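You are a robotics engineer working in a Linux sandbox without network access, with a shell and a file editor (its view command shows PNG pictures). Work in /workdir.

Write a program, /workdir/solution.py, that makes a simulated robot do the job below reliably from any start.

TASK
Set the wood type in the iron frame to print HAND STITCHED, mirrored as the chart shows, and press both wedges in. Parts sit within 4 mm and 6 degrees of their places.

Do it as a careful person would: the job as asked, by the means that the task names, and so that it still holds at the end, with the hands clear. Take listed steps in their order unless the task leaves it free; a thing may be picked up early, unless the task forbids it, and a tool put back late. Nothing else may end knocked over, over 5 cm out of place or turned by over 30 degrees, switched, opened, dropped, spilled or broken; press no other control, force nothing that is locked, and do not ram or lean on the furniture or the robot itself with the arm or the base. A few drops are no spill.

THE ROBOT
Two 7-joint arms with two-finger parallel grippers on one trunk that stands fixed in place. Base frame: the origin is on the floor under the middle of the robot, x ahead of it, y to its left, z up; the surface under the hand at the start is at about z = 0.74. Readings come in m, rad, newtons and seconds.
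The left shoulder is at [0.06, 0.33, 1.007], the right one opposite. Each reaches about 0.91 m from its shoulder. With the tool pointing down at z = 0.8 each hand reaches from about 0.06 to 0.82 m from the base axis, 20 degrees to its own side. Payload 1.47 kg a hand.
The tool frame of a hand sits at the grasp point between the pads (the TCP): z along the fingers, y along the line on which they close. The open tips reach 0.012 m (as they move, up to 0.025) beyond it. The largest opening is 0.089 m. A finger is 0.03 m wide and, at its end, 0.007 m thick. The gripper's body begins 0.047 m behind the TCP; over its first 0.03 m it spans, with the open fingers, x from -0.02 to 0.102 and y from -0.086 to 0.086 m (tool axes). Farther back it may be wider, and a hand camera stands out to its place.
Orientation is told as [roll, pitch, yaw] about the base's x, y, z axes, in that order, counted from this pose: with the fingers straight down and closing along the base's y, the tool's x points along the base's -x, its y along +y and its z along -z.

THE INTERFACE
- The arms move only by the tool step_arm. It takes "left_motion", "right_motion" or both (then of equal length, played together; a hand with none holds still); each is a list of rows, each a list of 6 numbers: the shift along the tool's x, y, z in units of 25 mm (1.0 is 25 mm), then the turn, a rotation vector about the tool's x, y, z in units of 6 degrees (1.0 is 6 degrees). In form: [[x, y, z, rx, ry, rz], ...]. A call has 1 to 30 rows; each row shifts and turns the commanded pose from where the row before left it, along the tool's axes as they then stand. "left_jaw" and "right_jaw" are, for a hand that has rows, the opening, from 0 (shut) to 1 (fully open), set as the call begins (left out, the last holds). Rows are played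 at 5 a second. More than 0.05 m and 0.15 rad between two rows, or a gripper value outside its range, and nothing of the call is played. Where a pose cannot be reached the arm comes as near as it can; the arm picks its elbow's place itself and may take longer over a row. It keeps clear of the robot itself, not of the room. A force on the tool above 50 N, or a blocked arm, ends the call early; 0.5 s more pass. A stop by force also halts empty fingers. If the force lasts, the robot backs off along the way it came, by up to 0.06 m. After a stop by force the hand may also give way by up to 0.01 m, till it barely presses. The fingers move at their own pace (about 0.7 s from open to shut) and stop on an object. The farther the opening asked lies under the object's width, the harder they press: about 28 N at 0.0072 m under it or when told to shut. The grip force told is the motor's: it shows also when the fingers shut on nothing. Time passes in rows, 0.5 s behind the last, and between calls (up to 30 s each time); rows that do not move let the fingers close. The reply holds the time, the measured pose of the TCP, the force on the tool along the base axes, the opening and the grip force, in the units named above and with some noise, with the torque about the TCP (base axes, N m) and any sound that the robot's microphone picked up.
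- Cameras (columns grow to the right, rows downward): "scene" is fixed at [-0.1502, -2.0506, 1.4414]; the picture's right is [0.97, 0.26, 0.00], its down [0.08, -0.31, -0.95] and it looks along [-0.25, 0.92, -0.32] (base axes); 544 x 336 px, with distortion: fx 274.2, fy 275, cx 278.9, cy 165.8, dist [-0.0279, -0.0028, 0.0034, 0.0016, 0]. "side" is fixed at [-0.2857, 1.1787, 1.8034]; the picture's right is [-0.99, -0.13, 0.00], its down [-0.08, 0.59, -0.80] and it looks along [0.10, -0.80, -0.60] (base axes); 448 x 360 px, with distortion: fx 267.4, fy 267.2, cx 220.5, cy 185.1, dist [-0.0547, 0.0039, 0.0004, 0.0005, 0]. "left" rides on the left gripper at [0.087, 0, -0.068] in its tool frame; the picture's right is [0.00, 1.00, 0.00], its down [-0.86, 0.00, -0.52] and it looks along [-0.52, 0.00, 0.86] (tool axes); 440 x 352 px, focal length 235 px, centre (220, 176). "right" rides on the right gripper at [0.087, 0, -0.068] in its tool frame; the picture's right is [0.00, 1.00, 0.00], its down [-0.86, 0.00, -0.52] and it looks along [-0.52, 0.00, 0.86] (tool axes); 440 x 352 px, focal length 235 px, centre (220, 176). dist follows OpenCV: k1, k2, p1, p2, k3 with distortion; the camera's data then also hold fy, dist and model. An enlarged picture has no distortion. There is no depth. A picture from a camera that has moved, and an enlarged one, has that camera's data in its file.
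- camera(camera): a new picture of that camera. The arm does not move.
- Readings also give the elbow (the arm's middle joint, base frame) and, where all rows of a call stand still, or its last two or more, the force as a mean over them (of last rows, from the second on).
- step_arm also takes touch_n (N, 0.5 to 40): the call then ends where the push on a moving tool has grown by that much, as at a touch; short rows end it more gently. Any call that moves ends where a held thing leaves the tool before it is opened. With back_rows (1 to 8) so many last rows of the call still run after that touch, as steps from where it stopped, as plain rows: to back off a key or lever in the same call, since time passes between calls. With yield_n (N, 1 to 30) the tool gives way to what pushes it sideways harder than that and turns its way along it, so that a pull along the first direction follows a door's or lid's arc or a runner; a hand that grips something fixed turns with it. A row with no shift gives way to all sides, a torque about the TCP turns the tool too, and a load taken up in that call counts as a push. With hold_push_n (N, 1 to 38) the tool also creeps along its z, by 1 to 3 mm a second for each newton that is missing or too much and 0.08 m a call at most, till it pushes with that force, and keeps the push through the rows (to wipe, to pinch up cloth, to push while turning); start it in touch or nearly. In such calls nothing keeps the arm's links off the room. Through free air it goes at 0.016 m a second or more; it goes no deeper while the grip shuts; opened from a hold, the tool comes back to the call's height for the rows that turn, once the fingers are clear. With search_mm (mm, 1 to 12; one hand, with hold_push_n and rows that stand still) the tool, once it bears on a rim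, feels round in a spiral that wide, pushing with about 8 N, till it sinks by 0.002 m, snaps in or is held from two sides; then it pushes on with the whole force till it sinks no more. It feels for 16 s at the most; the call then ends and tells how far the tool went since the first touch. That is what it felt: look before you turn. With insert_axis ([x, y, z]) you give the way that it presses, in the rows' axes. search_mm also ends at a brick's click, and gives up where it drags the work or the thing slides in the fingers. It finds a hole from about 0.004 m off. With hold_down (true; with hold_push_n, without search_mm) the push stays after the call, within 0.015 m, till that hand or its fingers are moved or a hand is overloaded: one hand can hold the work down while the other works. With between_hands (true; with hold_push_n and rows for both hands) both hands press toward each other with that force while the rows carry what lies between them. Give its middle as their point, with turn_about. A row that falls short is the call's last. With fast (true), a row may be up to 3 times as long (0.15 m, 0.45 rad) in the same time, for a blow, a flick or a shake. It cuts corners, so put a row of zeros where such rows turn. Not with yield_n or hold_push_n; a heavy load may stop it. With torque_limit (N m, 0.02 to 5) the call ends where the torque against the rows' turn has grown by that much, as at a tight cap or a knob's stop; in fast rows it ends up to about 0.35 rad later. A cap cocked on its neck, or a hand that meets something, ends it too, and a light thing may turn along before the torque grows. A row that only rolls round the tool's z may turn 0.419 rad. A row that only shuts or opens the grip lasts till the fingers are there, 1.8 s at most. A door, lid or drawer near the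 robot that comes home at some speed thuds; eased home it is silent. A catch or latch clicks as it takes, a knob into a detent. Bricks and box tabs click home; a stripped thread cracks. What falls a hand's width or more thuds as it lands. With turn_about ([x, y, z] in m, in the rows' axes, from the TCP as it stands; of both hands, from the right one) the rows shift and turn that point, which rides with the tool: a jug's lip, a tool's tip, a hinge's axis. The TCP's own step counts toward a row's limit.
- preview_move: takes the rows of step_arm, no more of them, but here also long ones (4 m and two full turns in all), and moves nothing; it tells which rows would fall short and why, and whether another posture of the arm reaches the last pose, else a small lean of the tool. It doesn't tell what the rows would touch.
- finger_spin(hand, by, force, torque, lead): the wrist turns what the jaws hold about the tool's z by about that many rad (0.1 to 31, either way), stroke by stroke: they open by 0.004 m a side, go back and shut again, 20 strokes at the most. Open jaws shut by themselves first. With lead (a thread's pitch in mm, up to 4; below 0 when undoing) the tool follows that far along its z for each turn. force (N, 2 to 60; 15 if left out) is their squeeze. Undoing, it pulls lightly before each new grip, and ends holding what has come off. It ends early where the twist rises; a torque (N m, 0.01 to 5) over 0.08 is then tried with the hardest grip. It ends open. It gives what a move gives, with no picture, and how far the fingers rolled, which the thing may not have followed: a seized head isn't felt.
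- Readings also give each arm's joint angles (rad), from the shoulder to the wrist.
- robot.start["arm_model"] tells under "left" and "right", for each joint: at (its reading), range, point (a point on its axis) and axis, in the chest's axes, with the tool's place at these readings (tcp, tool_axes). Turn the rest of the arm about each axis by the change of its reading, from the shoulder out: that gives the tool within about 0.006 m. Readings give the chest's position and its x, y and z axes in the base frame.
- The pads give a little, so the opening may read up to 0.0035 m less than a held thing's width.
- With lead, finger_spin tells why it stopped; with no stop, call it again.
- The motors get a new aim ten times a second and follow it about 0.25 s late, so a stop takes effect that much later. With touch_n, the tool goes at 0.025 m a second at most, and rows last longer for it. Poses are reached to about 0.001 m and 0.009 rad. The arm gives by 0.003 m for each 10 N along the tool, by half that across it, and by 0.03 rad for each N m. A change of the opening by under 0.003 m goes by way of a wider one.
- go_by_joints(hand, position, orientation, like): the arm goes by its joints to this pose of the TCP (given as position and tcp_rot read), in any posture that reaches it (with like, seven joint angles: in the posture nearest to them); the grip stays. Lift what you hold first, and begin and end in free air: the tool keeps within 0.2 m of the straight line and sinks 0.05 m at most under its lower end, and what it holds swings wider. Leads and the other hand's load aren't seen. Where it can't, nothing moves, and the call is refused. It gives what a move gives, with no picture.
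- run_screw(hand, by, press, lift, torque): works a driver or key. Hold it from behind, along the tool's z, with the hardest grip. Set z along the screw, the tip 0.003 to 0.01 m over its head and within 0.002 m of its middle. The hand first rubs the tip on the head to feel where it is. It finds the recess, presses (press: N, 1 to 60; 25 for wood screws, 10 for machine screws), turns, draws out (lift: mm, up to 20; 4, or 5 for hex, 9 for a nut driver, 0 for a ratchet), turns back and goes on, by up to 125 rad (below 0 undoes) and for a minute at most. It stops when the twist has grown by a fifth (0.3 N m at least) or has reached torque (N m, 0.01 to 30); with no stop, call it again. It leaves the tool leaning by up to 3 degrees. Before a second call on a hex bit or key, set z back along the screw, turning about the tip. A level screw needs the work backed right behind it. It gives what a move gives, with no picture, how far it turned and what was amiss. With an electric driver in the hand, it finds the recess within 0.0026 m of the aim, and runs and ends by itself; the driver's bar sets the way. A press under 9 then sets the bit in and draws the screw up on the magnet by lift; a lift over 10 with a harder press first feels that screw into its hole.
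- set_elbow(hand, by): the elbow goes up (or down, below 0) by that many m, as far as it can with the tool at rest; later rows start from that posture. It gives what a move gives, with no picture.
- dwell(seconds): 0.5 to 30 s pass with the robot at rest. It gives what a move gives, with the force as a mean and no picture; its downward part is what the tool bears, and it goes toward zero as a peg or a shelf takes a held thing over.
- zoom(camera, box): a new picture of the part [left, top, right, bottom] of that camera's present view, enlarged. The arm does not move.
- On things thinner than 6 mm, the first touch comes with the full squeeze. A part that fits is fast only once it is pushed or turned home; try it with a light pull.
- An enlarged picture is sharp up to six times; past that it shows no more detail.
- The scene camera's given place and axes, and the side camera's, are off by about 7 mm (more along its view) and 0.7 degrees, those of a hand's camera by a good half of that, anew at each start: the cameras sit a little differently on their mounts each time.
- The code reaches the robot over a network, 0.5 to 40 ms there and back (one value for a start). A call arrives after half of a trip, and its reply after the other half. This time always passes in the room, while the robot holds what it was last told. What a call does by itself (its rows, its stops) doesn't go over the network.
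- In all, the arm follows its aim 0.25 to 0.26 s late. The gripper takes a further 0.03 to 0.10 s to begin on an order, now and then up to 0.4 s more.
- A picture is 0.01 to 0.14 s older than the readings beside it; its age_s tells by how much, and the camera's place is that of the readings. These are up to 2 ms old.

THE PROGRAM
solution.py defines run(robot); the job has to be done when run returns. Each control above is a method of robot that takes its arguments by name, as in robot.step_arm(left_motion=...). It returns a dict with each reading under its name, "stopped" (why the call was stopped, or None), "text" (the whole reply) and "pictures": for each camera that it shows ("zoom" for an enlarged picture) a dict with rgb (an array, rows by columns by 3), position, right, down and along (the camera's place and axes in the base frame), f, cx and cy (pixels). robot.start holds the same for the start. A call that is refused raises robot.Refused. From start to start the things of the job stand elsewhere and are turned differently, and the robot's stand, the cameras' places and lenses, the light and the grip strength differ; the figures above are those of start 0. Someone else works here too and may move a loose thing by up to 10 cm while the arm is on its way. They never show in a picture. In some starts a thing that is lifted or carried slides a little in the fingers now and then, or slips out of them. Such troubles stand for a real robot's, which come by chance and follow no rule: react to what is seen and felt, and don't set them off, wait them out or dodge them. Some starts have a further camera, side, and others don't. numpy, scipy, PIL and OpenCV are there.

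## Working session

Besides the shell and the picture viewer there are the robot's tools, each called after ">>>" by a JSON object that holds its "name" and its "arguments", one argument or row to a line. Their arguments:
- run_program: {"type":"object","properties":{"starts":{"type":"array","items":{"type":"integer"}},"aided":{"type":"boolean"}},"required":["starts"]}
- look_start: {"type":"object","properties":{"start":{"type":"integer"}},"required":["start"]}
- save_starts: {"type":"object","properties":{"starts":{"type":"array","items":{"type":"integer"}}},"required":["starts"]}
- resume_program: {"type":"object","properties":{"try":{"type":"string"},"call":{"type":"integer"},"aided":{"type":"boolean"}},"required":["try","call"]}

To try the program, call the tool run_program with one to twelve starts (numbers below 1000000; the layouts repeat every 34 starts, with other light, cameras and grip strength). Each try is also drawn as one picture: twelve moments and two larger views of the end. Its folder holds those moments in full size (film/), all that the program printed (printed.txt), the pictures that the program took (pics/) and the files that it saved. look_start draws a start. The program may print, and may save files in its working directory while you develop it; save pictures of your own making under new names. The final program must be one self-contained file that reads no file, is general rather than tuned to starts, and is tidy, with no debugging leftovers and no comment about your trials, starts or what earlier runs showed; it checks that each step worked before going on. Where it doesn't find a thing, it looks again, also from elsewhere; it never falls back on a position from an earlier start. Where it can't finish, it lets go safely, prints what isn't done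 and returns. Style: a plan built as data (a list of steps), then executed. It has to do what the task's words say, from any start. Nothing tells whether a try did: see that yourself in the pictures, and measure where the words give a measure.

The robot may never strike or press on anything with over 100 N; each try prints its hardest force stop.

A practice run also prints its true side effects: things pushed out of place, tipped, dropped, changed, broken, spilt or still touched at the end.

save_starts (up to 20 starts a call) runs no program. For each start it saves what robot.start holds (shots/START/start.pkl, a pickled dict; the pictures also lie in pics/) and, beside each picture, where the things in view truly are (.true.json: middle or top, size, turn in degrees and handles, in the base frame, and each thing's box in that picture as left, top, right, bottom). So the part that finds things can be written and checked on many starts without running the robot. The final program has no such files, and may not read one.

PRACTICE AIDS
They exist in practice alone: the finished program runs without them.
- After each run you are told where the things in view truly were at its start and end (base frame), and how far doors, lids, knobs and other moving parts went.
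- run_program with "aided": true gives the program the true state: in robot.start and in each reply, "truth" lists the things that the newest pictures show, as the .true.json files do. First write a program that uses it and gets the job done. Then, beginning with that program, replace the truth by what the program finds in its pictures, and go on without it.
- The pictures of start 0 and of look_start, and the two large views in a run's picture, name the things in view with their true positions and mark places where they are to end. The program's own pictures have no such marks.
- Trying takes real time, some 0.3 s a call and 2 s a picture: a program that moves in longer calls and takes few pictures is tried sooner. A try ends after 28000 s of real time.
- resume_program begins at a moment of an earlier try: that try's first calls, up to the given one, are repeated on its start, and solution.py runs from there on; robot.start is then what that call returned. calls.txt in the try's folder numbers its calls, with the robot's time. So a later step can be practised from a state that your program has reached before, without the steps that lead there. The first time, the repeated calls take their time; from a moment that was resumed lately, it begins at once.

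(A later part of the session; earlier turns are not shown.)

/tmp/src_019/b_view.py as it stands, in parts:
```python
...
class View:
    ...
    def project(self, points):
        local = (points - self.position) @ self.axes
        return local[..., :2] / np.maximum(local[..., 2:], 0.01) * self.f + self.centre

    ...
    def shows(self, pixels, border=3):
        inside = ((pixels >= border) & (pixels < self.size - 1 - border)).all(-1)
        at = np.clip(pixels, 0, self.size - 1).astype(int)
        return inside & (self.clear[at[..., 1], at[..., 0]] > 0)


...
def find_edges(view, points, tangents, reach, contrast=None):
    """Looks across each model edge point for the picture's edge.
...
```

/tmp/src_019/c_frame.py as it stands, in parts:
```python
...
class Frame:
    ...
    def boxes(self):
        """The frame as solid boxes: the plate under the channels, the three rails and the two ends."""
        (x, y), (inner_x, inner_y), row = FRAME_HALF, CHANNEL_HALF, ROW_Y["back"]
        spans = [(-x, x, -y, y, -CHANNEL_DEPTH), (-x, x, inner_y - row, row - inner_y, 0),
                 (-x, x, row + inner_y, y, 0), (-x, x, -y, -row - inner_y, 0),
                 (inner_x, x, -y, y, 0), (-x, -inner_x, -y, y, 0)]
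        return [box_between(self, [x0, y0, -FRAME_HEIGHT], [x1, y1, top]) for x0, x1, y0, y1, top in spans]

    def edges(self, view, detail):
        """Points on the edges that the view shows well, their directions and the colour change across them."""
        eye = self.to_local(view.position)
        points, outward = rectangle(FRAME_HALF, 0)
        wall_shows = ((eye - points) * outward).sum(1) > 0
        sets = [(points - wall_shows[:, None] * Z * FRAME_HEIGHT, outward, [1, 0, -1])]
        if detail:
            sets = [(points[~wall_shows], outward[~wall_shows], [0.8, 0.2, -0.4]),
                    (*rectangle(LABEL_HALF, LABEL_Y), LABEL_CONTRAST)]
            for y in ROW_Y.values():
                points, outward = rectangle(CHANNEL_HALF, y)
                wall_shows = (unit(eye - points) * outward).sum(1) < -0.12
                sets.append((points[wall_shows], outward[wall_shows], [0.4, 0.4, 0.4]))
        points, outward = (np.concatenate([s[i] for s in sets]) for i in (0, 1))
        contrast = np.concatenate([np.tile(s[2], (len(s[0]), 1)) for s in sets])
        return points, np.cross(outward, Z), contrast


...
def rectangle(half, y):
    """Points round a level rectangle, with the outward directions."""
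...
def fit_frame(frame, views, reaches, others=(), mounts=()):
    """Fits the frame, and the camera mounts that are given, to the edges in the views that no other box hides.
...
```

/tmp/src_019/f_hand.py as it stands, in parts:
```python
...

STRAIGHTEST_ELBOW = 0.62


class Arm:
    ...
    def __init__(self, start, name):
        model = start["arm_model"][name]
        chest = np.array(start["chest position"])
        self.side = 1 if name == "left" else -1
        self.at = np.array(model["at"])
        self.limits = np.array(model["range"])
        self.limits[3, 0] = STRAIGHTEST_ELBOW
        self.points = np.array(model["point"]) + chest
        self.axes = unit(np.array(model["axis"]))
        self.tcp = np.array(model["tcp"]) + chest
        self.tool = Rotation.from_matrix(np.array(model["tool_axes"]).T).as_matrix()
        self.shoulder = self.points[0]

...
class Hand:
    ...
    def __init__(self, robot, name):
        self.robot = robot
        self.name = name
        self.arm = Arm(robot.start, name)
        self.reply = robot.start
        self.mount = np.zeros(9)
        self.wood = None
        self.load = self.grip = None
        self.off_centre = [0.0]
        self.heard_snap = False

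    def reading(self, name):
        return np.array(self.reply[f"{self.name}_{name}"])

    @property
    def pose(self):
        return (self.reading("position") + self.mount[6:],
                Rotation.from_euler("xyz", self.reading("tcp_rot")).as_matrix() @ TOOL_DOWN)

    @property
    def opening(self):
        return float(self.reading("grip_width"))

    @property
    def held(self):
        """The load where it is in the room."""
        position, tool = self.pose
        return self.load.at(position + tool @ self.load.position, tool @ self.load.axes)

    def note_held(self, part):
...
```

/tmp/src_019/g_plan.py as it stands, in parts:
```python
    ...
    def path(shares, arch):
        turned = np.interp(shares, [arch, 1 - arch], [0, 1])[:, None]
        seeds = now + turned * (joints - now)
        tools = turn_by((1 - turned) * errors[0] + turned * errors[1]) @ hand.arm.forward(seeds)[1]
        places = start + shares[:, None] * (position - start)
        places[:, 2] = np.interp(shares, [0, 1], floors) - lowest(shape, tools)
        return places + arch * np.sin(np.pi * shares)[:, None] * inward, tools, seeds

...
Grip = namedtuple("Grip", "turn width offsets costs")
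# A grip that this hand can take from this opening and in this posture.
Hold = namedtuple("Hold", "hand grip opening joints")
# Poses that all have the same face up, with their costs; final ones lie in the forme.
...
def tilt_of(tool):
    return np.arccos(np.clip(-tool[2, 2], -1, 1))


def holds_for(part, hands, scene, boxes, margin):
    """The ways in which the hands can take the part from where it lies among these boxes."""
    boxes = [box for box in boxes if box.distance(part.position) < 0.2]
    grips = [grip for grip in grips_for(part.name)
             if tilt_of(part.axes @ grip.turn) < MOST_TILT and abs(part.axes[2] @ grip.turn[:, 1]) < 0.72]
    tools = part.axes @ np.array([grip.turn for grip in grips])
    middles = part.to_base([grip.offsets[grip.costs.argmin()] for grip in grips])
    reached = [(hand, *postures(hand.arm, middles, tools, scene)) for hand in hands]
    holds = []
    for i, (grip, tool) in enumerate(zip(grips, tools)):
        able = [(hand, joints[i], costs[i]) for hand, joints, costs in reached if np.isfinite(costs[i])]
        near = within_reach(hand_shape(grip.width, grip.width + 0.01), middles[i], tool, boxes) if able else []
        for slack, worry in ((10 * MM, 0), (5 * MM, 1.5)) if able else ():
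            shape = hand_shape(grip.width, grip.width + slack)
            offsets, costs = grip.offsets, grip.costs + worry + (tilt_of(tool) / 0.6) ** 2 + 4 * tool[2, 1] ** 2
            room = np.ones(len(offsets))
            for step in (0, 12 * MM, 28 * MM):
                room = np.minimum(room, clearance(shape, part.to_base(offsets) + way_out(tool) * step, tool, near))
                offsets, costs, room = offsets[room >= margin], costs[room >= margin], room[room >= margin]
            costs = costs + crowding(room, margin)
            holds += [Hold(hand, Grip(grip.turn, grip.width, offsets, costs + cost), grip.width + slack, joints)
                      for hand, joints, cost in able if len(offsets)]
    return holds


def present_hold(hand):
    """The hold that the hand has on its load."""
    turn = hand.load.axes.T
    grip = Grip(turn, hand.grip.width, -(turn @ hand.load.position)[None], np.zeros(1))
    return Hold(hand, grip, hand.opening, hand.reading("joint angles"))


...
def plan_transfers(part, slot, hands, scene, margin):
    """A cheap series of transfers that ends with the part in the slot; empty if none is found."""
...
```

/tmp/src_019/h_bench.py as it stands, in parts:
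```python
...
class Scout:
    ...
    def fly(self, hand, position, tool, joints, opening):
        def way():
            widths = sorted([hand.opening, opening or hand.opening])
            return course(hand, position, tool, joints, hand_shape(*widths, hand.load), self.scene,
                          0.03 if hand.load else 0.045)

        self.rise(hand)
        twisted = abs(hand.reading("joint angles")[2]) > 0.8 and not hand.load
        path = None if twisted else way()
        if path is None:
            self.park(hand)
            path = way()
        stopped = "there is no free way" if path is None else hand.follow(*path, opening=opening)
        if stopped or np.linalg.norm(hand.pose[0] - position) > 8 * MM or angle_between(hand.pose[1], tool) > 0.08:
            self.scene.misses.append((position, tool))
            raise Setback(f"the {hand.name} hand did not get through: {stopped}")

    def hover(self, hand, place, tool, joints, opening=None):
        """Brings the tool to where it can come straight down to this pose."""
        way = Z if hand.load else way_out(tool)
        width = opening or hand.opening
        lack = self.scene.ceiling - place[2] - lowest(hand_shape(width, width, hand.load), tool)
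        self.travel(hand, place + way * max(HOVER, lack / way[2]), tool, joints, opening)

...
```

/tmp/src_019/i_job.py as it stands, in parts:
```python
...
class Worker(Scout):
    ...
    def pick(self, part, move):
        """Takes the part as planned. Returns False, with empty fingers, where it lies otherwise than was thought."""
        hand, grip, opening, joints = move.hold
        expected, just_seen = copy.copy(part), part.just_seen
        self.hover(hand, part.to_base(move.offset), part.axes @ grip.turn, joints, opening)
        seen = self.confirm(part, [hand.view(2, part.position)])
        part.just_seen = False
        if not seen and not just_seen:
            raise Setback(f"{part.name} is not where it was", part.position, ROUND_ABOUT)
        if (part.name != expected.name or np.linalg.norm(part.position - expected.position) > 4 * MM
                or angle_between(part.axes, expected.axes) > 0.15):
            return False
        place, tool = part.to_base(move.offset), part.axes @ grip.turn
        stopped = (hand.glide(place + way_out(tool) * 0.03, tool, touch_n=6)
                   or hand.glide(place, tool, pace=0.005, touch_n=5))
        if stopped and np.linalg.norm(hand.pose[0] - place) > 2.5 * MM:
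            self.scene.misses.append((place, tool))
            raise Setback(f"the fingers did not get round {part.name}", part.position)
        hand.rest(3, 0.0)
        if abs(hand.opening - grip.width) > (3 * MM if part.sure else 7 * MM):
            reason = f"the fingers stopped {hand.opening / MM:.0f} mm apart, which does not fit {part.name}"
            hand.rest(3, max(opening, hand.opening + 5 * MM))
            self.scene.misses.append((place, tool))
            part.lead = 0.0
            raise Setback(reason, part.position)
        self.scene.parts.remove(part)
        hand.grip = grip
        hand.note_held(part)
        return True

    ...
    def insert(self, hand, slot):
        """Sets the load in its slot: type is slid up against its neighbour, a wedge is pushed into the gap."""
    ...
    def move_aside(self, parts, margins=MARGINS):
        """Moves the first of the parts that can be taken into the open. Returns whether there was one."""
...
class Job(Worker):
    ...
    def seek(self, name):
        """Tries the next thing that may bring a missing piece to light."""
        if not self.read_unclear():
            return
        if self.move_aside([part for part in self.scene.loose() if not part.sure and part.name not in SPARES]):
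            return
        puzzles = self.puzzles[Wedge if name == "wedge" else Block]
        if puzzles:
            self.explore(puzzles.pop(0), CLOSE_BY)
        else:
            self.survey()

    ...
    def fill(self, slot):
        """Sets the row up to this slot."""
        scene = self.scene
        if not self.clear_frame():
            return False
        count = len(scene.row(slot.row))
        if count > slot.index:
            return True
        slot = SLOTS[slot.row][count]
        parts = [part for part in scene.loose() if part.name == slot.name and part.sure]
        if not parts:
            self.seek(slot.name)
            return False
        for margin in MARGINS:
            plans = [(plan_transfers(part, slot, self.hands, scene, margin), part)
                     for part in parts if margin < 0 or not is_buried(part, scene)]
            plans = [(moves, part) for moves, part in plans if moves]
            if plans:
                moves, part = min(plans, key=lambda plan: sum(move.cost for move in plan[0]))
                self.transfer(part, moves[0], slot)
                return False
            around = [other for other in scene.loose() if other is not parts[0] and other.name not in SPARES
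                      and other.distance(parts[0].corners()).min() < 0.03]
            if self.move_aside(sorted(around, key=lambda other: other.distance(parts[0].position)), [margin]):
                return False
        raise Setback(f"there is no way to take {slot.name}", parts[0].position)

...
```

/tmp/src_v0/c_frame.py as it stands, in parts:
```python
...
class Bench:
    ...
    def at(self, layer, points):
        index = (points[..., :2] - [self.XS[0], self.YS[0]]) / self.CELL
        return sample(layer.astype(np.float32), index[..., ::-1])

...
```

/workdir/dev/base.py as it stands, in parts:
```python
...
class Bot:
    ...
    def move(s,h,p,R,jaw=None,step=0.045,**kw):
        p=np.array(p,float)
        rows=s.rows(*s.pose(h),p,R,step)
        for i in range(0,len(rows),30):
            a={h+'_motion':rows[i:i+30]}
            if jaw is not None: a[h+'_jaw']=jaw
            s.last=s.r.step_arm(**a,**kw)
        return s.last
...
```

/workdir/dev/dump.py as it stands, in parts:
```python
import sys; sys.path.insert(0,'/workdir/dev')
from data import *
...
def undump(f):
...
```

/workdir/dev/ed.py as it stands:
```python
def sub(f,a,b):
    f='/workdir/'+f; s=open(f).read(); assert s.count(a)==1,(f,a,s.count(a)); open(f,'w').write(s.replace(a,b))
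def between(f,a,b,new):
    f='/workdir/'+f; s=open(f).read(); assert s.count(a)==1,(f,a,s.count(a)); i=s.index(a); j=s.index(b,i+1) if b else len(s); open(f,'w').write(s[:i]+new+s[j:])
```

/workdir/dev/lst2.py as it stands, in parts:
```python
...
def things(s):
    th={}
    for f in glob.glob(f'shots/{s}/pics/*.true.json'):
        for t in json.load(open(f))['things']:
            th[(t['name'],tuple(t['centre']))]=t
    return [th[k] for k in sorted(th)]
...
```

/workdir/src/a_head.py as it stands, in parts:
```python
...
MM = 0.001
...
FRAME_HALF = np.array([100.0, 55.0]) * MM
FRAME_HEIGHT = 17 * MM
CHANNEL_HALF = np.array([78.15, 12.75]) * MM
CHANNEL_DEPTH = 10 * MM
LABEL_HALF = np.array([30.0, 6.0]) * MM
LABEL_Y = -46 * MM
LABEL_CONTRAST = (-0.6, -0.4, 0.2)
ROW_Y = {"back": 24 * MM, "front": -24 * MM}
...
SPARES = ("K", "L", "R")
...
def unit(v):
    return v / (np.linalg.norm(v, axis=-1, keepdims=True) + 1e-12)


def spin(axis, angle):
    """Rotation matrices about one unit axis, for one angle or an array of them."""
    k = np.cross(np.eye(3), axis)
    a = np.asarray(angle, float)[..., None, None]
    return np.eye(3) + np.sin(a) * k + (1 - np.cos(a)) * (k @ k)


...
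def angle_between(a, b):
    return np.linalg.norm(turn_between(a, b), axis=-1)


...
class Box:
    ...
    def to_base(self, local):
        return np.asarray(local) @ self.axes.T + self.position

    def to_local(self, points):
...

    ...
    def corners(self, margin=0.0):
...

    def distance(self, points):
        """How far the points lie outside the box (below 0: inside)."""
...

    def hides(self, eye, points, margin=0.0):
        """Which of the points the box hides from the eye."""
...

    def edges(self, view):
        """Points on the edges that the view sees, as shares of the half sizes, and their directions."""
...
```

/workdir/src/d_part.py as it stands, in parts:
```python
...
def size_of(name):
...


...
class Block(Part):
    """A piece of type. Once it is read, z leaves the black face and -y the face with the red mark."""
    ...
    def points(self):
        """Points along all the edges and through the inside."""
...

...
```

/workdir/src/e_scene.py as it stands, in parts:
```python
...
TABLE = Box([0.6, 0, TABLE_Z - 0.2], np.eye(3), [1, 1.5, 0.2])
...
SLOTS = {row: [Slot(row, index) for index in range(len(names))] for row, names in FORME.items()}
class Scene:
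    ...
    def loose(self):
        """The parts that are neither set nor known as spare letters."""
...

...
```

```bash
cd /workdir; cat > /tmp/e1.py <<'E'
import sys; sys.path.insert(0,'/workdir/dev')
from ed import *
f='src/c_frame.py'
between(f,'        wall_shows = ((eye - points) * outward).sum(1) > 0\n','            for y in ROW_Y','''        facing = (unit(eye - points) * outward).sum(1)
        sets = [(points - (facing > 0)[:, None] * Z * FRAME_HEIGHT, outward, [1, 0, -1])]
        if detail:
            sets = [(points[facing < 0], outward[facing < 0], [0.8, 0.2, -0.4]),
                    ((points - FRAME_BEVEL * outward)[facing > 0.12], outward[facing > 0.12], [-0.1, -0.3, -0.6]),
                    (*rectangle(LABEL_HALF, LABEL_Y), LABEL_CONTRAST)]
''')
sub('src/a_head.py','FRAME_HEIGHT = 17 * MM\n','FRAME_HEIGHT, FRAME_BEVEL = 17 * MM, 0.4 * MM\n')
E
cat > /tmp/t.py <<'E'
import sys,time; sys.path.insert(0,'/workdir/dev')
from dump import *
job,sc,views=undump('runs/019_start153/d28*'); others=[b for p in sc.parts+[job.hands[1].held] for b in p.boxes()]
for v in views[-2:]:
    fr,sh=fit_frame(sc.frame,[v],np.array([3,2,1.2,1.2])*MM,others); print((fr.values-sc.frame.values)*[1e3,1e3,57.3],'%.2f'%sh)
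errs=[]
for f in sorted(glob.glob('runs/01[79]*/d01_stock.pkl')):
    job,sc,views=undump(f); s=int(re.search(r'start(\d+)',f).group(1)); others=[b for p in sc.parts for b in p.boxes()]
    t=[x for x in things(s%34) if 'frame' in x['name']][0]
    E=[];S=[]
    for v in views[-8:]:
        fr,sh=fit_frame(sc.frame,[v],np.array([3,2,1.2,1.2])*MM,others); E.append((fr.values-sc.frame.values)*[1e3,1e3,57.3]); S.append(sh)
    mounts=[h.mount for h in job.hands]
    for v in views: v.mount=min(mounts,key=lambda m:np.abs(m-v.mount).sum())
    over=[v for v in views if v.shows(v.project(sc.frame.position))]; m0=np.array(mounts)
    fr,sh=fit_frame(sc.frame,over,np.array([2,1.2,1.2])*MM,mounts=mounts)
    print(s,'single rms',np.sqrt(np.mean(np.square(E),0)),'minshare %.2f'%min(S),'| cal',(fr.values-sc.frame.values)*[1e3,1e3,57.3],'%.2f'%sh,'dmount',np.abs(np.array(mounts)-m0).max(0)*1e3)
E
python /tmp/t.py; python /tmp/e1.py; echo; python /tmp/t.py
```

```text
[ 0.03 -0.06  0.02] 0.79
[0. 0. 0.] 0.00
104 single rms [0.14 0.13 0.08] minshare 0.89 | cal [-0.    0.02  0.01] 0.90 dmount [0.04 0.11 0.06 0.3  0.08 0.31 0.01 0.01 0.04]
106 single rms [0.09 0.24 0.05] minshare 0.82 | cal [-0.01 -0.01  0.02] 0.86 dmount [0.05 0.15 0.09 0.46 0.15 0.28 0.   0.01 0.07]
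107 single rms [0.08 0.27 0.04] minshare 0.89 | cal [-0.    0.01 -0.01] 0.93 dmount [0.03 0.03 0.07 0.14 0.13 0.13 0.   0.01 0.02]
108 single rms [0.16 0.38 0.08] minshare 0.80 | cal [-0.01  0.01  0.  ] 0.82 dmount [0.05 0.03 0.03 0.08 0.18 0.18 0.   0.01 0.01]
110 single rms [0.28 0.11 0.16] minshare 0.70 | cal [0.02 0.02 0.02] 0.74 dmount [0.04 0.3  0.07 1.06 0.07 0.31 0.02 0.03 0.08]
114 single rms [0.05 0.32 0.06] minshare 0.88 | cal [-0.   -0.02  0.02] 0.91 dmount [0.05 0.02 0.03 0.04 0.28 0.39 0.   0.01 0.05]
115 single rms [0.1  0.15 0.08] minshare 0.78 | cal [-0.    0.02  0.01] 0.86 dmount [0.05 0.14 0.14 0.37 0.17 0.14 0.01 0.01 0.1 ]
150 single rms [0.12 0.33 0.05] minshare 0.96 | cal [ 0.   -0.   -0.01] 0.95 dmount [0.02 0.05 0.04 0.11 0.06 0.15 0.   0.01 0.03]
151 single rms [0.12 0.26 0.08] minshare 0.87 | cal [-0.   -0.   -0.01] 0.80 dmount [0.03 0.06 0.07 0.24 0.04 0.25 0.   0.01 0.05]
152 single rms [0.03 0.39 0.03] minshare 0.92 | cal [-0.    0.02  0.  ] 0.87 dmount [0.06 0.15 0.03 0.46 0.19 0.22 0.   0.01 0.03]
153 single rms [0.07 0.42 0.07] minshare 0.84 | cal [-0.01  0.02 -0.  ] 0.81 dmount [0.1  0.19 0.2  0.87 0.37 0.03 0.01 0.03 0.06]
155 single rms [0.12 0.5  0.14] minshare 0.81 | cal [-0.01 -0.    0.  ] 0.85 dmount [0.01 0.06 0.01 0.15 0.01 0.08 0.   0.   0.05]
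156 single rms [0.13 0.27 0.06] minshare 0.83 | cal [-0.01  0.01 -0.  ] 0.83 dmount [0.04 0.15 0.06 0.45 0.15 0.28 0.   0.01 0.07]
178 single rms [0.14 0.15 0.04] minshare 0.86 | cal [-0.    0.01  0.  ] 0.89 dmount [0.02 0.14 0.02 0.5  0.06 0.18 0.01 0.01 0.03]

[ 0.03 -0.06  0.02] 0.79
[0.74 0.02 0.6 ] 0.30
104 single rms [0.14 0.13 0.07] minshare 0.91 | cal [ 0.01 -0.03  0.02] 0.91 dmount [0.11 0.17 0.16 1.03 0.4  0.7  0.01 0.04 0.15]
106 single rms [0.09 0.23 0.05] minshare 0.86 | cal [-0.01 -0.01  0.03] 0.88 dmount [0.21 0.07 0.33 0.11 0.61 0.52 0.   0.02 0.2 ]
107 single rms [0.09 0.2  0.05] minshare 0.90 | cal [-0.03 -0.04 -0.01] 0.93 dmount [0.14 0.13 0.13 0.26 0.78 0.38 0.03 0.05 0.16]
108 single rms [0.1  0.2  0.06] minshare 0.81 | cal [ 0.01 -0.04  0.01] 0.83 dmount [0.02 0.15 0.14 0.65 0.26 0.29 0.01 0.   0.07]
110 single rms [0.28 0.18 0.14] minshare 0.75 | cal [ 0.09 -0.03  0.01] 0.77 dmount [0.32 0.3  0.32 1.11 1.07 0.21 0.05 0.06 0.08]
114 single rms [0.15 0.3  0.08] minshare 0.90 | cal [0.   0.04 0.04] 0.91 dmount [0.38 0.11 0.59 0.33 1.29 0.82 0.02 0.08 0.45]
115 single rms [0.1  0.15 0.06] minshare 0.81 | cal [-0.02  0.02 -0.  ] 0.88 dmount [0.07 0.05 0.13 0.13 0.14 0.17 0.01 0.02 0.05]
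150 single rms [0.1  0.07 0.05] minshare 0.97 | cal [ 0.03 -0.04  0.  ] 0.95 dmount [0.05 0.04 0.07 0.22 0.13 0.11 0.02 0.02 0.07]
151 single rms [0.11 0.15 0.08] minshare 0.89 | cal [ 0.01 -0.07  0.01] 0.83 dmount [0.25 0.08 0.32 0.2  1.47 0.14 0.01 0.02 0.09]
152 single rms [0.08 0.24 0.03] minshare 0.92 | cal [-0.   -0.03  0.  ] 0.89 dmount [0.09 0.23 0.3  0.59 0.42 0.24 0.01 0.05 0.17]
153 single rms [0.11 0.29 0.07] minshare 0.84 | cal [-0.02 -0.03 -0.01] 0.82 dmount [0.14 0.32 0.37 0.84 0.67 0.37 0.01 0.12 0.15]
155 single rms [0.1  0.49 0.07] minshare 0.83 | cal [-0.02 -0.01  0.01] 0.87 dmount [0.12 0.06 0.19 0.07 0.3  0.12 0.01 0.02 0.14]
156 single rms [0.15 0.19 0.05] minshare 0.84 | cal [-0.05 -0.06 -0.  ] 0.82 dmount [0.28 0.13 0.16 0.16 0.96 0.27 0.06 0.04 0.08]
178 single rms [0.12 0.08 0.04] minshare 0.89 | cal [ 0.03 -0.01  0.01] 0.91 dmount [0.09 0.12 0.05 0.47 0.32 0.29 0.02 0.04 0.04]
```

```bash
cd /workdir; cat > /tmp/t.py <<'E'
import sys,time; sys.path.insert(0,'/workdir/dev')
from dump import *
job,sc,views=undump('runs/019_start153/d28*'); others=[b for p in sc.parts+[job.hands[1].held] for b in p.boxes()]; fr=sc.frame; ims=[]
for v in views[-2:]:
    print('eye',fr.to_local(v.position)*1e3)
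    pts,tan,con=fr.edges(v,True); pl=fr.to_base(pts); sh=v.shows(v.project(pl)); a=sh.sum()
    for b in others: sh&=~b.hides(v.position,pl,.5*MM)
    fo,no,st=find_edges(v,pl,tan@fr.axes.T,2*MM,con); print(len(pl),a,sh.sum(),np.round(st[sh],2))
    im=v.rgb[:,:,::-1].copy()
    for q,s,g in zip(v.project(pl),sh,st): cv2.circle(im,tuple(np.round(q).astype(int).tolist()),2,(0,0,255) if not s else (0,255,0) if g>.03 else (255,0,0),-1)
    ims.append(im[200:,150:800])
cv2.imwrite('v/a.png',np.hstack(ims))
E
python /tmp/t.py
```

```text
eye [-117.08   77.65  208.88]
155 53 28 [0.05 0.05 0.05 0.04 0.05 0.13 0.12 0.11 0.12 0.11 0.1  0.1  0.09 0.08 0.09 0.09 0.09 0.17 0.06 0.16 0.15 0.15 0.15 0.14 0.15 0.15 0.14 0.13]
eye [-114.17   74.38  155.67]
159 14 4 [0.12 0.12 0.1  0.13]
```

View /workdir/v/a.png

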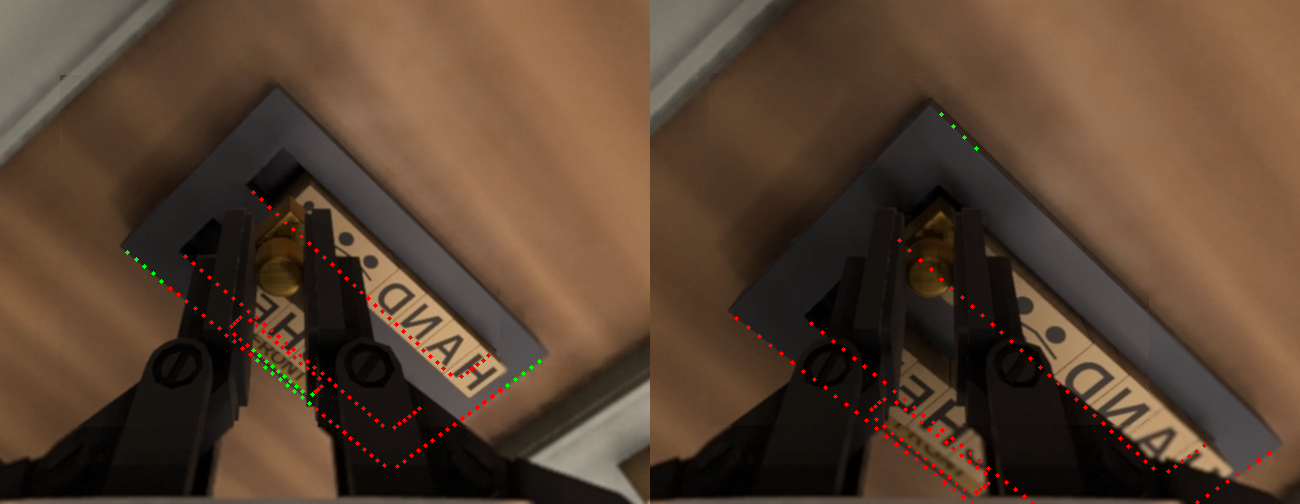

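```bash
cd /workdir; cat > /tmp/e1.py <<'E'
import sys; sys.path.insert(0,'/workdir/dev')
from ed import *
f='src/c_frame.py'
between(f,'        facing = (unit(eye','                    (*rectangle(LABEL_HALF','''        wall_shows = (unit(eye - points) * outward).sum(1) > 0.03
        sets = [(points - wall_shows[:, None] * Z * FRAME_HEIGHT, outward, [1, 0, -1])]
        if detail:
            sets = [(points[~wall_shows], outward[~wall_shows], [0.8, 0.2, -0.4]),
                    ((points - FRAME_BEVEL * outward)[wall_shows], outward[wall_shows], [-0.1, -0.3, -0.6]),
''')
# wrist
f='src/f_hand.py'
sub(f,'STRAIGHTEST_ELBOW = 0.62\n','''# The elbow and the wrist are kept at least so far bent; near straight the arm can no longer follow a line.
LEAST_BEND = {3: 0.62, 5: 0.05}
''')
sub(f,'        self.limits[3, 0] = STRAIGHTEST_ELBOW\n','        self.limits[list(LEAST_BEND), 0] = list(LEAST_BEND.values())\n')
sub(f,'''    @property
    def held(self):''','''    @property
    def twisted(self):
        """Whether the arm has drifted far from the postures that are planned with."""
        joints = self.reading("joint angles")
        return abs(joints[2]) > (1.5 if self.load else 0.8) or joints[5] < 0

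    @property
    def held(self):''')
f='src/h_bench.py'
sub(f,'''        twisted = abs(hand.reading("joint angles")[2]) > 0.8 and not hand.load
        path = None if twisted else way()
''','''        path = None if hand.twisted or hand.went_astray else way()
''')
sub(f,'''        if stopped or np.linalg.norm(hand.pose[0] - position) > 8 * MM or angle_between(hand.pose[1], tool) > 0.08:
''','''        hand.went_astray = (stopped or np.linalg.norm(hand.pose[0] - position) > 8 * MM
                            or angle_between(hand.pose[1], tool) > 0.08)
        if hand.went_astray:
''')
sub('src/f_hand.py','        self.heard_snap = False\n','        self.heard_snap = self.went_astray = False\n')
# lean
f='src/g_plan.py'
sub(f,'''# A grip that this hand can take from this opening and in this posture.
Hold = namedtuple("Hold", "hand grip opening joints")''','''# A grip that this hand can take from this opening and in this posture, turned by lean to reach farther.
Hold = namedtuple("Hold", "hand grip opening joints lean", defaults=[np.eye(3)])''')
sub(f,'''def holds_for(part, hands, scene, boxes, margin):
    """The ways in which the hands can take the part from where it lies among these boxes."""
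''','''def square_holds(part, hands, scene, boxes, margin):
    """The ways in which the hands can take the part, with the pads flat on it, from among these boxes."""
''')
sub(f,'''def present_hold(hand):''','''def holds_for(part, hands, scene, boxes, margin):
    """The square holds on the part; failing those, holds that lean outward, in which the pads pull it straight."""
    away = min((part.position - hand.arm.shoulder for hand in hands), key=np.linalg.norm)
    for lean in spin(unit(np.cross(away, Z)), np.radians([0, 7, 13])):
        holds = square_holds(part.at(part.position, lean @ part.axes), hands, scene, boxes, margin)
        if holds or np.linalg.norm(away[:2]) < 0.65:
            break
    return [hold._replace(lean=lean) for hold in holds]


def present_hold(hand):''')
f='src/i_job.py'
sub(f,'''        hand, grip, opening, joints = move.hold
        expected, just_seen = copy.copy(part), part.just_seen
        self.hover(hand, part.to_base(move.offset), part.axes @ grip.turn, joints, opening)
''','''        def grasp():
            return part.position + lean @ part.axes @ move.offset, lean @ part.axes @ grip.turn

        hand, grip, opening, joints, lean = move.hold
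        expected, just_seen = copy.copy(part), part.just_seen
        self.hover(hand, *grasp(), joints, opening)
''')
sub(f,'        place, tool = part.to_base(move.offset), part.axes @ grip.turn\n','        place, tool = grasp()\n')
sub(f,'''        if self.move_aside([part for part in self.scene.loose() if not part.sure and part.name not in SPARES]):
            return
''','''        doubtful = [part for part in self.scene.loose() if not (part.sure and (part.face_read or name == "wedge"))]
        if self.move_aside(sorted(doubtful, key=lambda part: part.sure)):
            return
''')
sub(f,'''            around = [other for other in scene.loose() if other is not parts[0] and other.name not in SPARES
                      and other.distance(parts[0].corners()).min() < 0.03]''','''            around = [other for other in scene.loose()
                      if other is not parts[0] and other.distance(parts[0].corners()).min() < 0.03]''')
E
python /tmp/e1.py; sh dev/mk.sh; cat > /tmp/t.py <<'E'
import sys,time; sys.path.insert(0,'/workdir/dev')
from dump import *
job,sc,views=undump('runs/019_start153/d28*'); others=[b for p in sc.parts+[job.hands[1].held] for b in p.boxes()]
for v in views[-2:]:
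    fr,sh=fit_frame(sc.frame,[v],np.array([3,2,1.2,1.2])*MM,others); print((fr.values-sc.frame.values)*[1e3,1e3,57.3],'%.2f'%sh)
job,sc,views=undump('runs/019_start153/d06*')
p=[p for p in sc.parts if p.name=='C'][0]
hs=holds_for(p,job.hands,sc,sc.boxes(but=p),1.2*MM)
for h in hs: print(h.hand.name,h.grip.width,'tilt %.0f'%np.degrees(tilt_of(h.lean@p.axes@h.grip.turn)),'lean %.0f'%np.degrees(angle_between(h.lean,np.eye(3))),(h.lean@p.axes@h.grip.turn)[:,2],h.joints,h.grip.costs.min().round(1))
print([(m.cost,m.final) for m in plan_transfers(p,SLOTS['front'][4],job.hands,sc,1.2*MM)])
# far parts of all layouts, upright
from itertools import product
sc.parts=[]; sc.chart=None; sc.trays=[]
for pos in([.805,-.044],[.811,-.136],[.773,-.023],[.821,.367],[.84,0],[.86,.3]):
    o=[]
    for yaw in range(0,180,15):
        b=Block([*pos,.7515],spin(Z,np.radians(yaw)),size_of('T')/2); b.name='T'
        hs=holds_for(b,job.hands,sc,[TABLE],1.2*MM); o.append('%d/%.0f'%(len(hs),np.degrees(angle_between(hs[0].lean,np.eye(3))) if hs else -1))
    print(pos,*o)
E
python /tmp/t.py; python dev/t_plan.py > /tmp/plan_new.txt; grep -c . /tmp/plan_new.txt; grep "NO PLAN\|transfers\|==" /tmp/plan_new.txt | cut -c1-200
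```

```text
2401 solution.py
[ 0.82 -0.02  0.6 ] 0.87
[ 0.93 -0.58  0.73] 1.00
left 0.0182 tilt 19 lean 13 [ 0.21 -0.25 -0.95] [-0.13  1.14  0.    0.92  0.35  0.93  1.19] 1.9
left 0.0182 tilt 19 lean 13 [ 0.21 -0.25 -0.95] [-0.13  1.14  0.    0.92  0.35  0.93  1.19] 3.4
left 0.0182 tilt 13 lean 13 [ 0.22  0.01 -0.97] [-0.06  1.06  0.    1.05  0.    0.8   1.48] 1.1
left 0.0182 tilt 13 lean 13 [ 0.22  0.01 -0.97] [-0.06  1.06  0.    1.05  0.    0.8   1.48] 2.6
left 0.0182 tilt 21 lean 13 [ 0.22  0.27 -0.94] [ 0.01  1.09 -0.    1.04 -0.38  0.82  1.81] 1.6
left 0.0182 tilt 21 lean 13 [ 0.22  0.27 -0.94] [ 0.01  1.09 -0.    1.04 -0.38  0.82  1.81] 3.1
left 0.0182 tilt 34 lean 13 [ 0.21  0.51 -0.83] [ 0.09  1.17 -0.    0.92 -0.68  0.98  2.06] 2.9
left 0.0182 tilt 34 lean 13 [ 0.21  0.51 -0.83] [ 0.09  1.17 -0.    0.92 -0.68  0.98  2.06] 4.4
left 0.0182 tilt 19 lean 13 [ 0.21 -0.25 -0.95] [-0.13  1.14  0.    0.92  0.35  0.93 -1.95] 1.9
left 0.0182 tilt 19 lean 13 [ 0.21 -0.25 -0.95] [-0.13  1.14  0.    0.92  0.35  0.93 -1.95] 3.4
left 0.0182 tilt 13 lean 13 [ 0.22  0.01 -0.97] [-0.06  1.06  0.    1.05  0.    0.8  -1.66] 1.1
left 0.0182 tilt 13 lean 13 [ 0.22  0.01 -0.97] [-0.06  1.06  0.    1.05  0.    0.8  -1.66] 2.6
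left 0.0182 tilt 21 lean 13 [ 0.22  0.27 -0.94] [ 0.01  1.09 -0.    1.04 -0.38  0.82 -1.33] 2.3
left 0.0182 tilt 21 lean 13 [ 0.22  0.27 -0.94] [ 0.01  1.09 -0.    1.04 -0.38  0.82 -1.33] 3.8
[(np.float64(5.210800939443372), True)]
[0.805, -0.044] 16/0 2/0 6/0 16/0 16/0 12/0 16/0 2/0 10/0 16/0 16/0 12/0
[0.811, -0.136] 6/0 4/0 6/0 16/0 20/0 12/0 6/0 4/0 6/0 16/0 20/0 12/0
[0.773, -0.023] 20/0 22/0 16/0 20/0 22/0 24/0 20/0 22/0 16/0 20/0 22/0 24/0
[0.821, 0.367] 4/0 8/0 20/0 20/0 24/0 10/0 4/0 8/0 20/0 20/0 24/0 10/0
[0.84, 0] 12/0 4/13 2/13 12/0 2/7 0/-1 4/0 4/13 4/13 12/0 4/13 0/-1
[0.86, 0.3] 2/0 10/0 10/0 12/0 10/0 4/0 2/0 10/0 10/0 12/0 10/0 4/0
111
== start 1 frame [0.66 0.03 4.71] strays ['sprig up=+z tilt 24 at [586.  16. 763.]']
  NO PLAN C (place 5 from the right in the front row) [] 0.0s
  transfers 19 cpu 15
== start 3 frame [ 0.54 -0.1   0.23] strays ['I up=+z tilt 0 at [515. -59. 769.]', 'wedge up=+y tilt 17 at [ 570. -128.  763.]']
  transfers 21 cpu 10
== start 9 frame [0.6  0.02 4.67] strays ['H up=+z tilt 37 at [577.  62. 764.]', 'C up=-x tilt 36 at [576. -25. 761.]']
  NO PLAN wedge (place 9 from the right in the front row) [('wedge up=-x tilt 0 at [ 593. -118.  749.]', np.False_, 36)] 13.1s
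  transfers 18 cpu 31
== start 10 frame [0.64 0.06 4.72] strays ['D up=-x tilt 42 at [622.  44. 762.]', 'T up=+z tilt 24 at [668.  36. 765.]', 'I up=+z tilt 0 at [621. 156. 769.]']
  transfers 20 cpu 9
== start 11 frame [0.61 0.03 4.71] strays ['N up=+z tilt 32 at [628.  27. 765.]', 'D up=+z tilt 0 at [580.  -0. 769.]', 'H up=+z tilt 0 at [623. -41. 769.]', 'C up=+z tilt 0 at [652.  81. 769.]']
  NO PLAN E (place 7 from the right in the front row) [] 0.0s
  transfers 20 cpu 9
== start 12 frame [ 0.59 -0.01  4.83] strays ['E up=+z tilt 0 at [562.   4. 759.]', 'N up=+z tilt 33 at [604.  49. 764.]']
  NO PLAN wedge (place 9 from the right in the front row) [('wedge up=-x tilt 0 at [ 595. -449.  748.]', np.False_, 8)] 12.4s
  transfers 17 cpu 29
== start 18 frame [0.58 0.02 4.82] strays ['H up=+z tilt 0 at [620.  96. 769.]', 'C up=+z tilt 0 at [528.  87. 769.]', 'I up=+z tilt 17 at [556.  40. 764.]', 'I up=+z tilt 18 at [555.  45. 764.]', 'we
  NO PLAN S (place 1 from the right in the front row) [] 0.0s
  transfers 22 cpu 10
== start 23 frame [ 0.67 -0.01  4.98] strays ['D up=+x tilt 37 at [637.  16. 762.]']
  transfers 23 cpu 13
== start 27 frame [ 0.7  -0.09  4.62] strays ['H up=+z tilt 38 at [629. -58. 758.]']
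  transfers 23 cpu 12
== start 28 frame [0.58 0.01 4.67] strays ['D up=+z tilt 25 at [559.  51. 765.]']
  transfers 19 cpu 8
== start 32 frame [0.67 0.06 4.66] strays ['A up=+z tilt 0 at [720. 130. 769.]', 'D up=+z tilt 25 at [696.  20. 765.]', 'S up=+z tilt 34 at [699.  62. 764.]', 'I up=-x tilt 33 at [656. 101. 758.]']
  transfers 22 cpu 10
== start 33 frame [0.53 0.07 2.14] strays ['E up=+y tilt 32 at [530.  20. 763.]', 'sprig up=+z tilt 0 at [538. 136. 769.]', 'S up=+z tilt 0 at [525.  64. 769.]', 'T up=-y tilt 0 at [574.  34. 759.]']
  transfers 19 cpu 7
```

```bash
cd /workdir; grep -A12 "== start 9 \|== start 12 " /tmp/plan_new.txt | cut -c1-200; sed -i 's/LEAST_BEND = {3: 0.62, 5: 0.05}/LEAST_BEND = {3: 0.62, 5: -1.6}/' src/f_hand.py; python dev/t_plan.py > /tmp/plan_old.txt; sed -i 's/LEAST_BEND = {3: 0.62, 5: -1.6}/LEAST_BEND = {3: 0.62, 5: 0.05}/' src/f_hand.py; diff <(sed 's/ [0-9.]*s$//;s/ cpu.*//' /tmp/plan_old.txt) <(sed 's/ [0-9.]*s$//;s/ cpu.*//' /tmp/plan_new.txt) | cut -c1-200
```

```text
== start 9 frame [0.6  0.02 4.67] strays ['H up=+z tilt 37 at [577.  62. 764.]', 'C up=-x tilt 36 at [576. -25. 761.]']
   aside H up=+z tilt 37 at [577.  62. 764.] 40 l c6.6 w21 tiltB15
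   aside C up=-x tilt 36 at [576. -25. 761.] 40 l c8.4 w24 tiltB45
   S up=+x tilt 0 at [ 636. -123.  749.]  | r c4.5 w23 tiltB0 ; l c9.8 w24 tiltB30 ; r c4.1 w17 tiltB0 1.1s
  NO PLAN wedge (place 9 from the right in the front row) [('wedge up=-x tilt 0 at [ 593. -118.  749.]', np.False_, 36)] 13.1s
  transfers 18 cpu 31
== start 10 frame [0.64 0.06 4.72] strays ['D up=-x tilt 42 at [622.  44. 762.]', 'T up=+z tilt 24 at [668.  36. 765.]', 'I up=+z tilt 0 at [621. 156. 769.]']
   aside I up=+z tilt 0 at [621. 156. 769.] 72 l c4.9 w12 tiltB0
   aside T up=+z tilt 24 at [668.  36. 765.] 54 r c6.3 w18 tiltB15
   aside D up=-x tilt 42 at [622.  44. 762.] 32 l c8.4 w24 tiltB45
   A up=-x tilt 0 at [460. 448. 751.]  | l c9.5 w24 tiltB45 ; l c4.6 w24 tiltB0 0.7s
   N up=+z tilt 0 at [ 805. -147.  769.]  | r c8.2 w24 tiltB15 0.1s
   sprig up=+z tilt 0 at [741.  -6. 752.]  | l c8.1 w24 tiltB15 0.3s
--
== start 12 frame [ 0.59 -0.01  4.83] strays ['E up=+z tilt 0 at [562.   4. 759.]', 'N up=+z tilt 33 at [604.  49. 764.]']
   aside N up=+z tilt 33 at [604.  49. 764.] 40 r c6.0 w20 tiltB15
   aside E up=+z tilt 0 at [562.   4. 759.] 94 r c5.9 w16 tiltB0
   I up=+z tilt 0 at [651. 119. 752.]  | l c5.8 w24 tiltB0 ; l c5.6 w24 tiltB0 1.1s
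  NO PLAN wedge (place 9 from the right in the front row) [('wedge up=-x tilt 0 at [ 595. -449.  748.]', np.False_, 8)] 12.4s
  transfers 17 cpu 29
== start 18 frame [0.58 0.02 4.82] strays ['H up=+z tilt 0 at [620.  96. 769.]', 'C up=+z tilt 0 at [528.  87. 769.]', 'I up=+z tilt 17 at [556.  40. 764.]', 'I up=+z tilt 18 at [555.  45. 764.]', 'we
   aside wedge up=+z tilt 6 at [610.  -0. 770.] 146 l c5.8 w16 tiltB0
   aside C up=+z tilt 0 at [528.  87. 769.] 94 l c4.8 w18 tiltB0
   aside H up=+z tilt 0 at [620.  96. 769.] 66 l c5.5 w21 tiltB0
   aside I up=+z tilt 18 at [555.  45. 764.] 42 l c11.7 w24 tiltB0
   aside I up=+z tilt 17 at [556.  40. 764.] 82 l c6.5 w12 tiltB15
  NO PLAN S (place 1 from the right in the front row) [] 0.0s
2c2
<    aside sprig up=+z tilt 24 at [586.  16. 763.] 72 l c7.4 w24 tiltB15
---
>    aside sprig up=+z tilt 24 at [586.  16. 763.] 66 l c7.4 w24 tiltB15
6c6
<    T up=+y tilt 0 at [577.  68. 752.]  | l c8.8 w18 tiltB60 ; r c4.7 w24 tiltB0
---
>    T up=+y tilt 0 at [577.  68. 752.]  | r c9.3 w18 tiltB60 ; l c4.7 w24 tiltB0
10c10
<    wedge up=+z tilt 0 at [ 475. -334.  758.]  | r c11.7 w15 tiltB15
---
>    wedge up=+z tilt 0 at [ 475. -334.  758.]  | r c11.8 w15 tiltB15
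24c24
<    S up=+x tilt 0 at [ 636. -123.  749.]  | r c4.5 w23 tiltB0 ; r c9.7 w24 tiltB60 ; r c3.9 w17 tiltB0
---
>    S up=+x tilt 0 at [ 636. -123.  749.]  | r c4.5 w23 tiltB0 ; l c9.8 w24 tiltB30 ; r c4.1 w17 tiltB0
29c29
<    aside T up=+z tilt 24 at [668.  36. 765.] 66 r c6.3 w18 tiltB15
---
>    aside T up=+z tilt 24 at [668.  36. 765.] 54 r c6.3 w18 tiltB15
37,38c37,38
<    aside D up=+z tilt 0 at [580.  -0. 769.] 84 r c4.8 w19 tiltB0
<    aside H up=+z tilt 0 at [623. -41. 769.] 88 l c5.6 w21 tiltB0
---
>    aside D up=+z tilt 0 at [580.  -0. 769.] 80 r c4.8 w19 tiltB0
>    aside H up=+z tilt 0 at [623. -41. 769.] 72 l c5.6 w21 tiltB0
40c40
<    aside N up=+z tilt 32 at [628.  27. 765.] 27 l c7.4 w20 tiltB30
---
>    aside N up=+z tilt 32 at [628.  27. 765.] 21 l c7.8 w20 tiltB30
44c44
<    wedge up=+z tilt 0 at [ 585. -258.  773.]  | r c11.6 w15 tiltB15
---
>    wedge up=+z tilt 0 at [ 585. -258.  773.]  | r c11.9 w15 tiltB15
48c48
<    aside E up=+z tilt 0 at [562.   4. 759.] 98 r c5.9 w16 tiltB0
---
>    aside E up=+z tilt 0 at [562.   4. 759.] 94 r c5.9 w16 tiltB0
53,57c53,57
<    aside wedge up=+z tilt 6 at [610.  -0. 770.] 152 l c5.8 w16 tiltB0
<    aside C up=+z tilt 0 at [528.  87. 769.] 100 l c4.8 w18 tiltB0
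<    aside H up=+z tilt 0 at [620.  96. 769.] 72 l c5.5 w21 tiltB0
<    aside I up=+z tilt 18 at [555.  45. 764.] 50 l c11.5 w24 tiltB0
<    aside I up=+z tilt 17 at [556.  40. 764.] 90 l c6.5 w12 tiltB15
---
>    aside wedge up=+z tilt 6 at [610.  -0. 770.] 146 l c5.8 w16 tiltB0
>    aside C up=+z tilt 0 at [528.  87. 769.] 94 l c4.8 w18 tiltB0
>    aside H up=+z tilt 0 at [620.  96. 769.] 66 l c5.5 w21 tiltB0
>    aside I up=+z tilt 18 at [555.  45. 764.] 42 l c11.7 w24 tiltB0
>    aside I up=+z tilt 17 at [556.  40. 764.] 82 l c6.5 w12 tiltB15
60c60
<    H up=+z tilt 0 at [373. 318. 752.]  | l c4.1 w21 tiltB0 ; r c4.5 w24 tiltB0
---
>    H up=+z tilt 0 at [373. 318. 752.]  | l c4.2 w21 tiltB0 ; r c4.5 w24 tiltB0
64c64
<    aside D up=+x tilt 37 at [637.  16. 762.] 34 r c6.7 w24 tiltB30
---
>    aside D up=+x tilt 37 at [637.  16. 762.] 30 l c7.0 w24 tiltB15
68c68
<    D up=+z tilt 0 at [ 570. -125.  752.]  | r c8.3 w24 tiltB15
---
>    D up=+z tilt 0 at [ 570. -125.  752.]  | r c8.5 w24 tiltB15
70,71c70,71
<    T up=+z tilt 0 at [ 811. -136.  752.]  | r c5.9 w18 tiltB30 ; r c4.7 w24 tiltB0
<    H up=-z tilt 0 at [658. 116. 753.]  | l c5.0 w21 tiltB0 ; l c8.8 w21 tiltB30 ; l c8.5 w21 tiltB30 ; l c4.6 w24 tiltB0
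---
>    T up=+z tilt 0 at [ 811. -136.  752.]  | r c6.2 w18 tiltB30 ; r c4.8 w24 tiltB0
>    H up=-z tilt 0 at [658. 116. 753.]  | l c5.0 w21 tiltB0 ; l c8.8 w21 tiltB30 ; l c8.6 w21 tiltB30 ; l c4.7 w24 tiltB0
74c74
<    aside H up=+z tilt 38 at [629. -58. 758.] 72 r c6.2 w21 tiltB15
---
>    aside H up=+z tilt 38 at [629. -58. 758.] 62 l c6.3 w21 tiltB15
77c77
<    sprig up=-z tilt 0 at [ 586. -126.  752.]  | r c9.1 w24 tiltB45 ; r c8.5 w24 tiltB45 ; r c7.7 w24 tiltB15
---
>    sprig up=-z tilt 0 at [ 586. -126.  752.]  | r c9.0 w24 tiltB60 ; r c8.5 w24 tiltB45 ; r c7.7 w24 tiltB15
80c80
<    E up=+y tilt 0 at [778. -67. 752.]  | r c5.7 w16 tiltB15 ; l c8.6 w16 tiltB60 ; r c5.0 w24 tiltB0
---
>    E up=+y tilt 0 at [778. -67. 752.]  | r c5.7 w16 tiltB15 ; l c8.8 w16 tiltB60 ; r c5.0 w24 tiltB0
85c85
<    aside D up=+z tilt 25 at [559.  51. 765.] 56 l c6.1 w19 tiltB15
---
>    aside D up=+z tilt 25 at [559.  51. 765.] 52 l c6.2 w19 tiltB15
87c87
<    N up=-y tilt 0 at [672. -53. 753.]  | r c4.7 w20 tiltB0 ; l c8.5 w20 tiltB45 ; r c4.6 w24 tiltB0
---
>    N up=-y tilt 0 at [672. -53. 753.]  | r c4.7 w20 tiltB0 ; r c8.9 w20 tiltB60 ; r c4.8 w24 tiltB0
93c93
<    aside A up=+z tilt 0 at [720. 130. 769.] 40 l c4.3 w20 tiltB0
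---
>    aside A up=+z tilt 0 at [720. 130. 769.] 36 l c4.3 w20 tiltB0
95,96c95,96
<    aside S up=+z tilt 34 at [699.  62. 764.] 56 l c7.5 w24 tiltB30
<    aside I up=-x tilt 33 at [656. 101. 758.] 30 l c10.0 w24 tiltB60
---
>    aside S up=+z tilt 34 at [699.  62. 764.] 54 l c7.5 w24 tiltB30
>    aside I up=-x tilt 33 at [656. 101. 758.] 26 l c10.0 w24 tiltB60
100c100
<    H up=+z tilt 0 at [821. 367. 752.]  | l c6.0 w21 tiltB30 ; l c4.5 w24 tiltB0
---
>    H up=+z tilt 0 at [821. 367. 752.]  | l c6.1 w21 tiltB30 ; l c4.6 w24 tiltB0
104,107c104,107
<    aside S up=+z tilt 0 at [525.  64. 769.] 102 l c5.2 w17 tiltB0
<    aside sprig up=+z tilt 0 at [538. 136. 769.] 82 l c5.6 w24 tiltB0
<    aside E up=+y tilt 32 at [530.  20. 763.] 40 l c8.0 w16 tiltB30
<    aside T up=-y tilt 0 at [574.  34. 759.] 84 r c12.0 w18 tiltB30
---
>    aside S up=+z tilt 0 at [525.  64. 769.] 98 l c5.2 w17 tiltB0
>    aside sprig up=+z tilt 0 at [538. 136. 769.] 72 l c5.6 w24 tiltB0
>    aside E up=+y tilt 32 at [530.  20. 763.] 34 l c8.1 w16 tiltB30
>    aside T up=-y tilt 0 at [574.  34. 759.] 76 r c12.2 w18 tiltB30
108a109
>    H up=+z tilt 0 at [770. 351. 752.]  | l c8.1 w24 tiltB15
```

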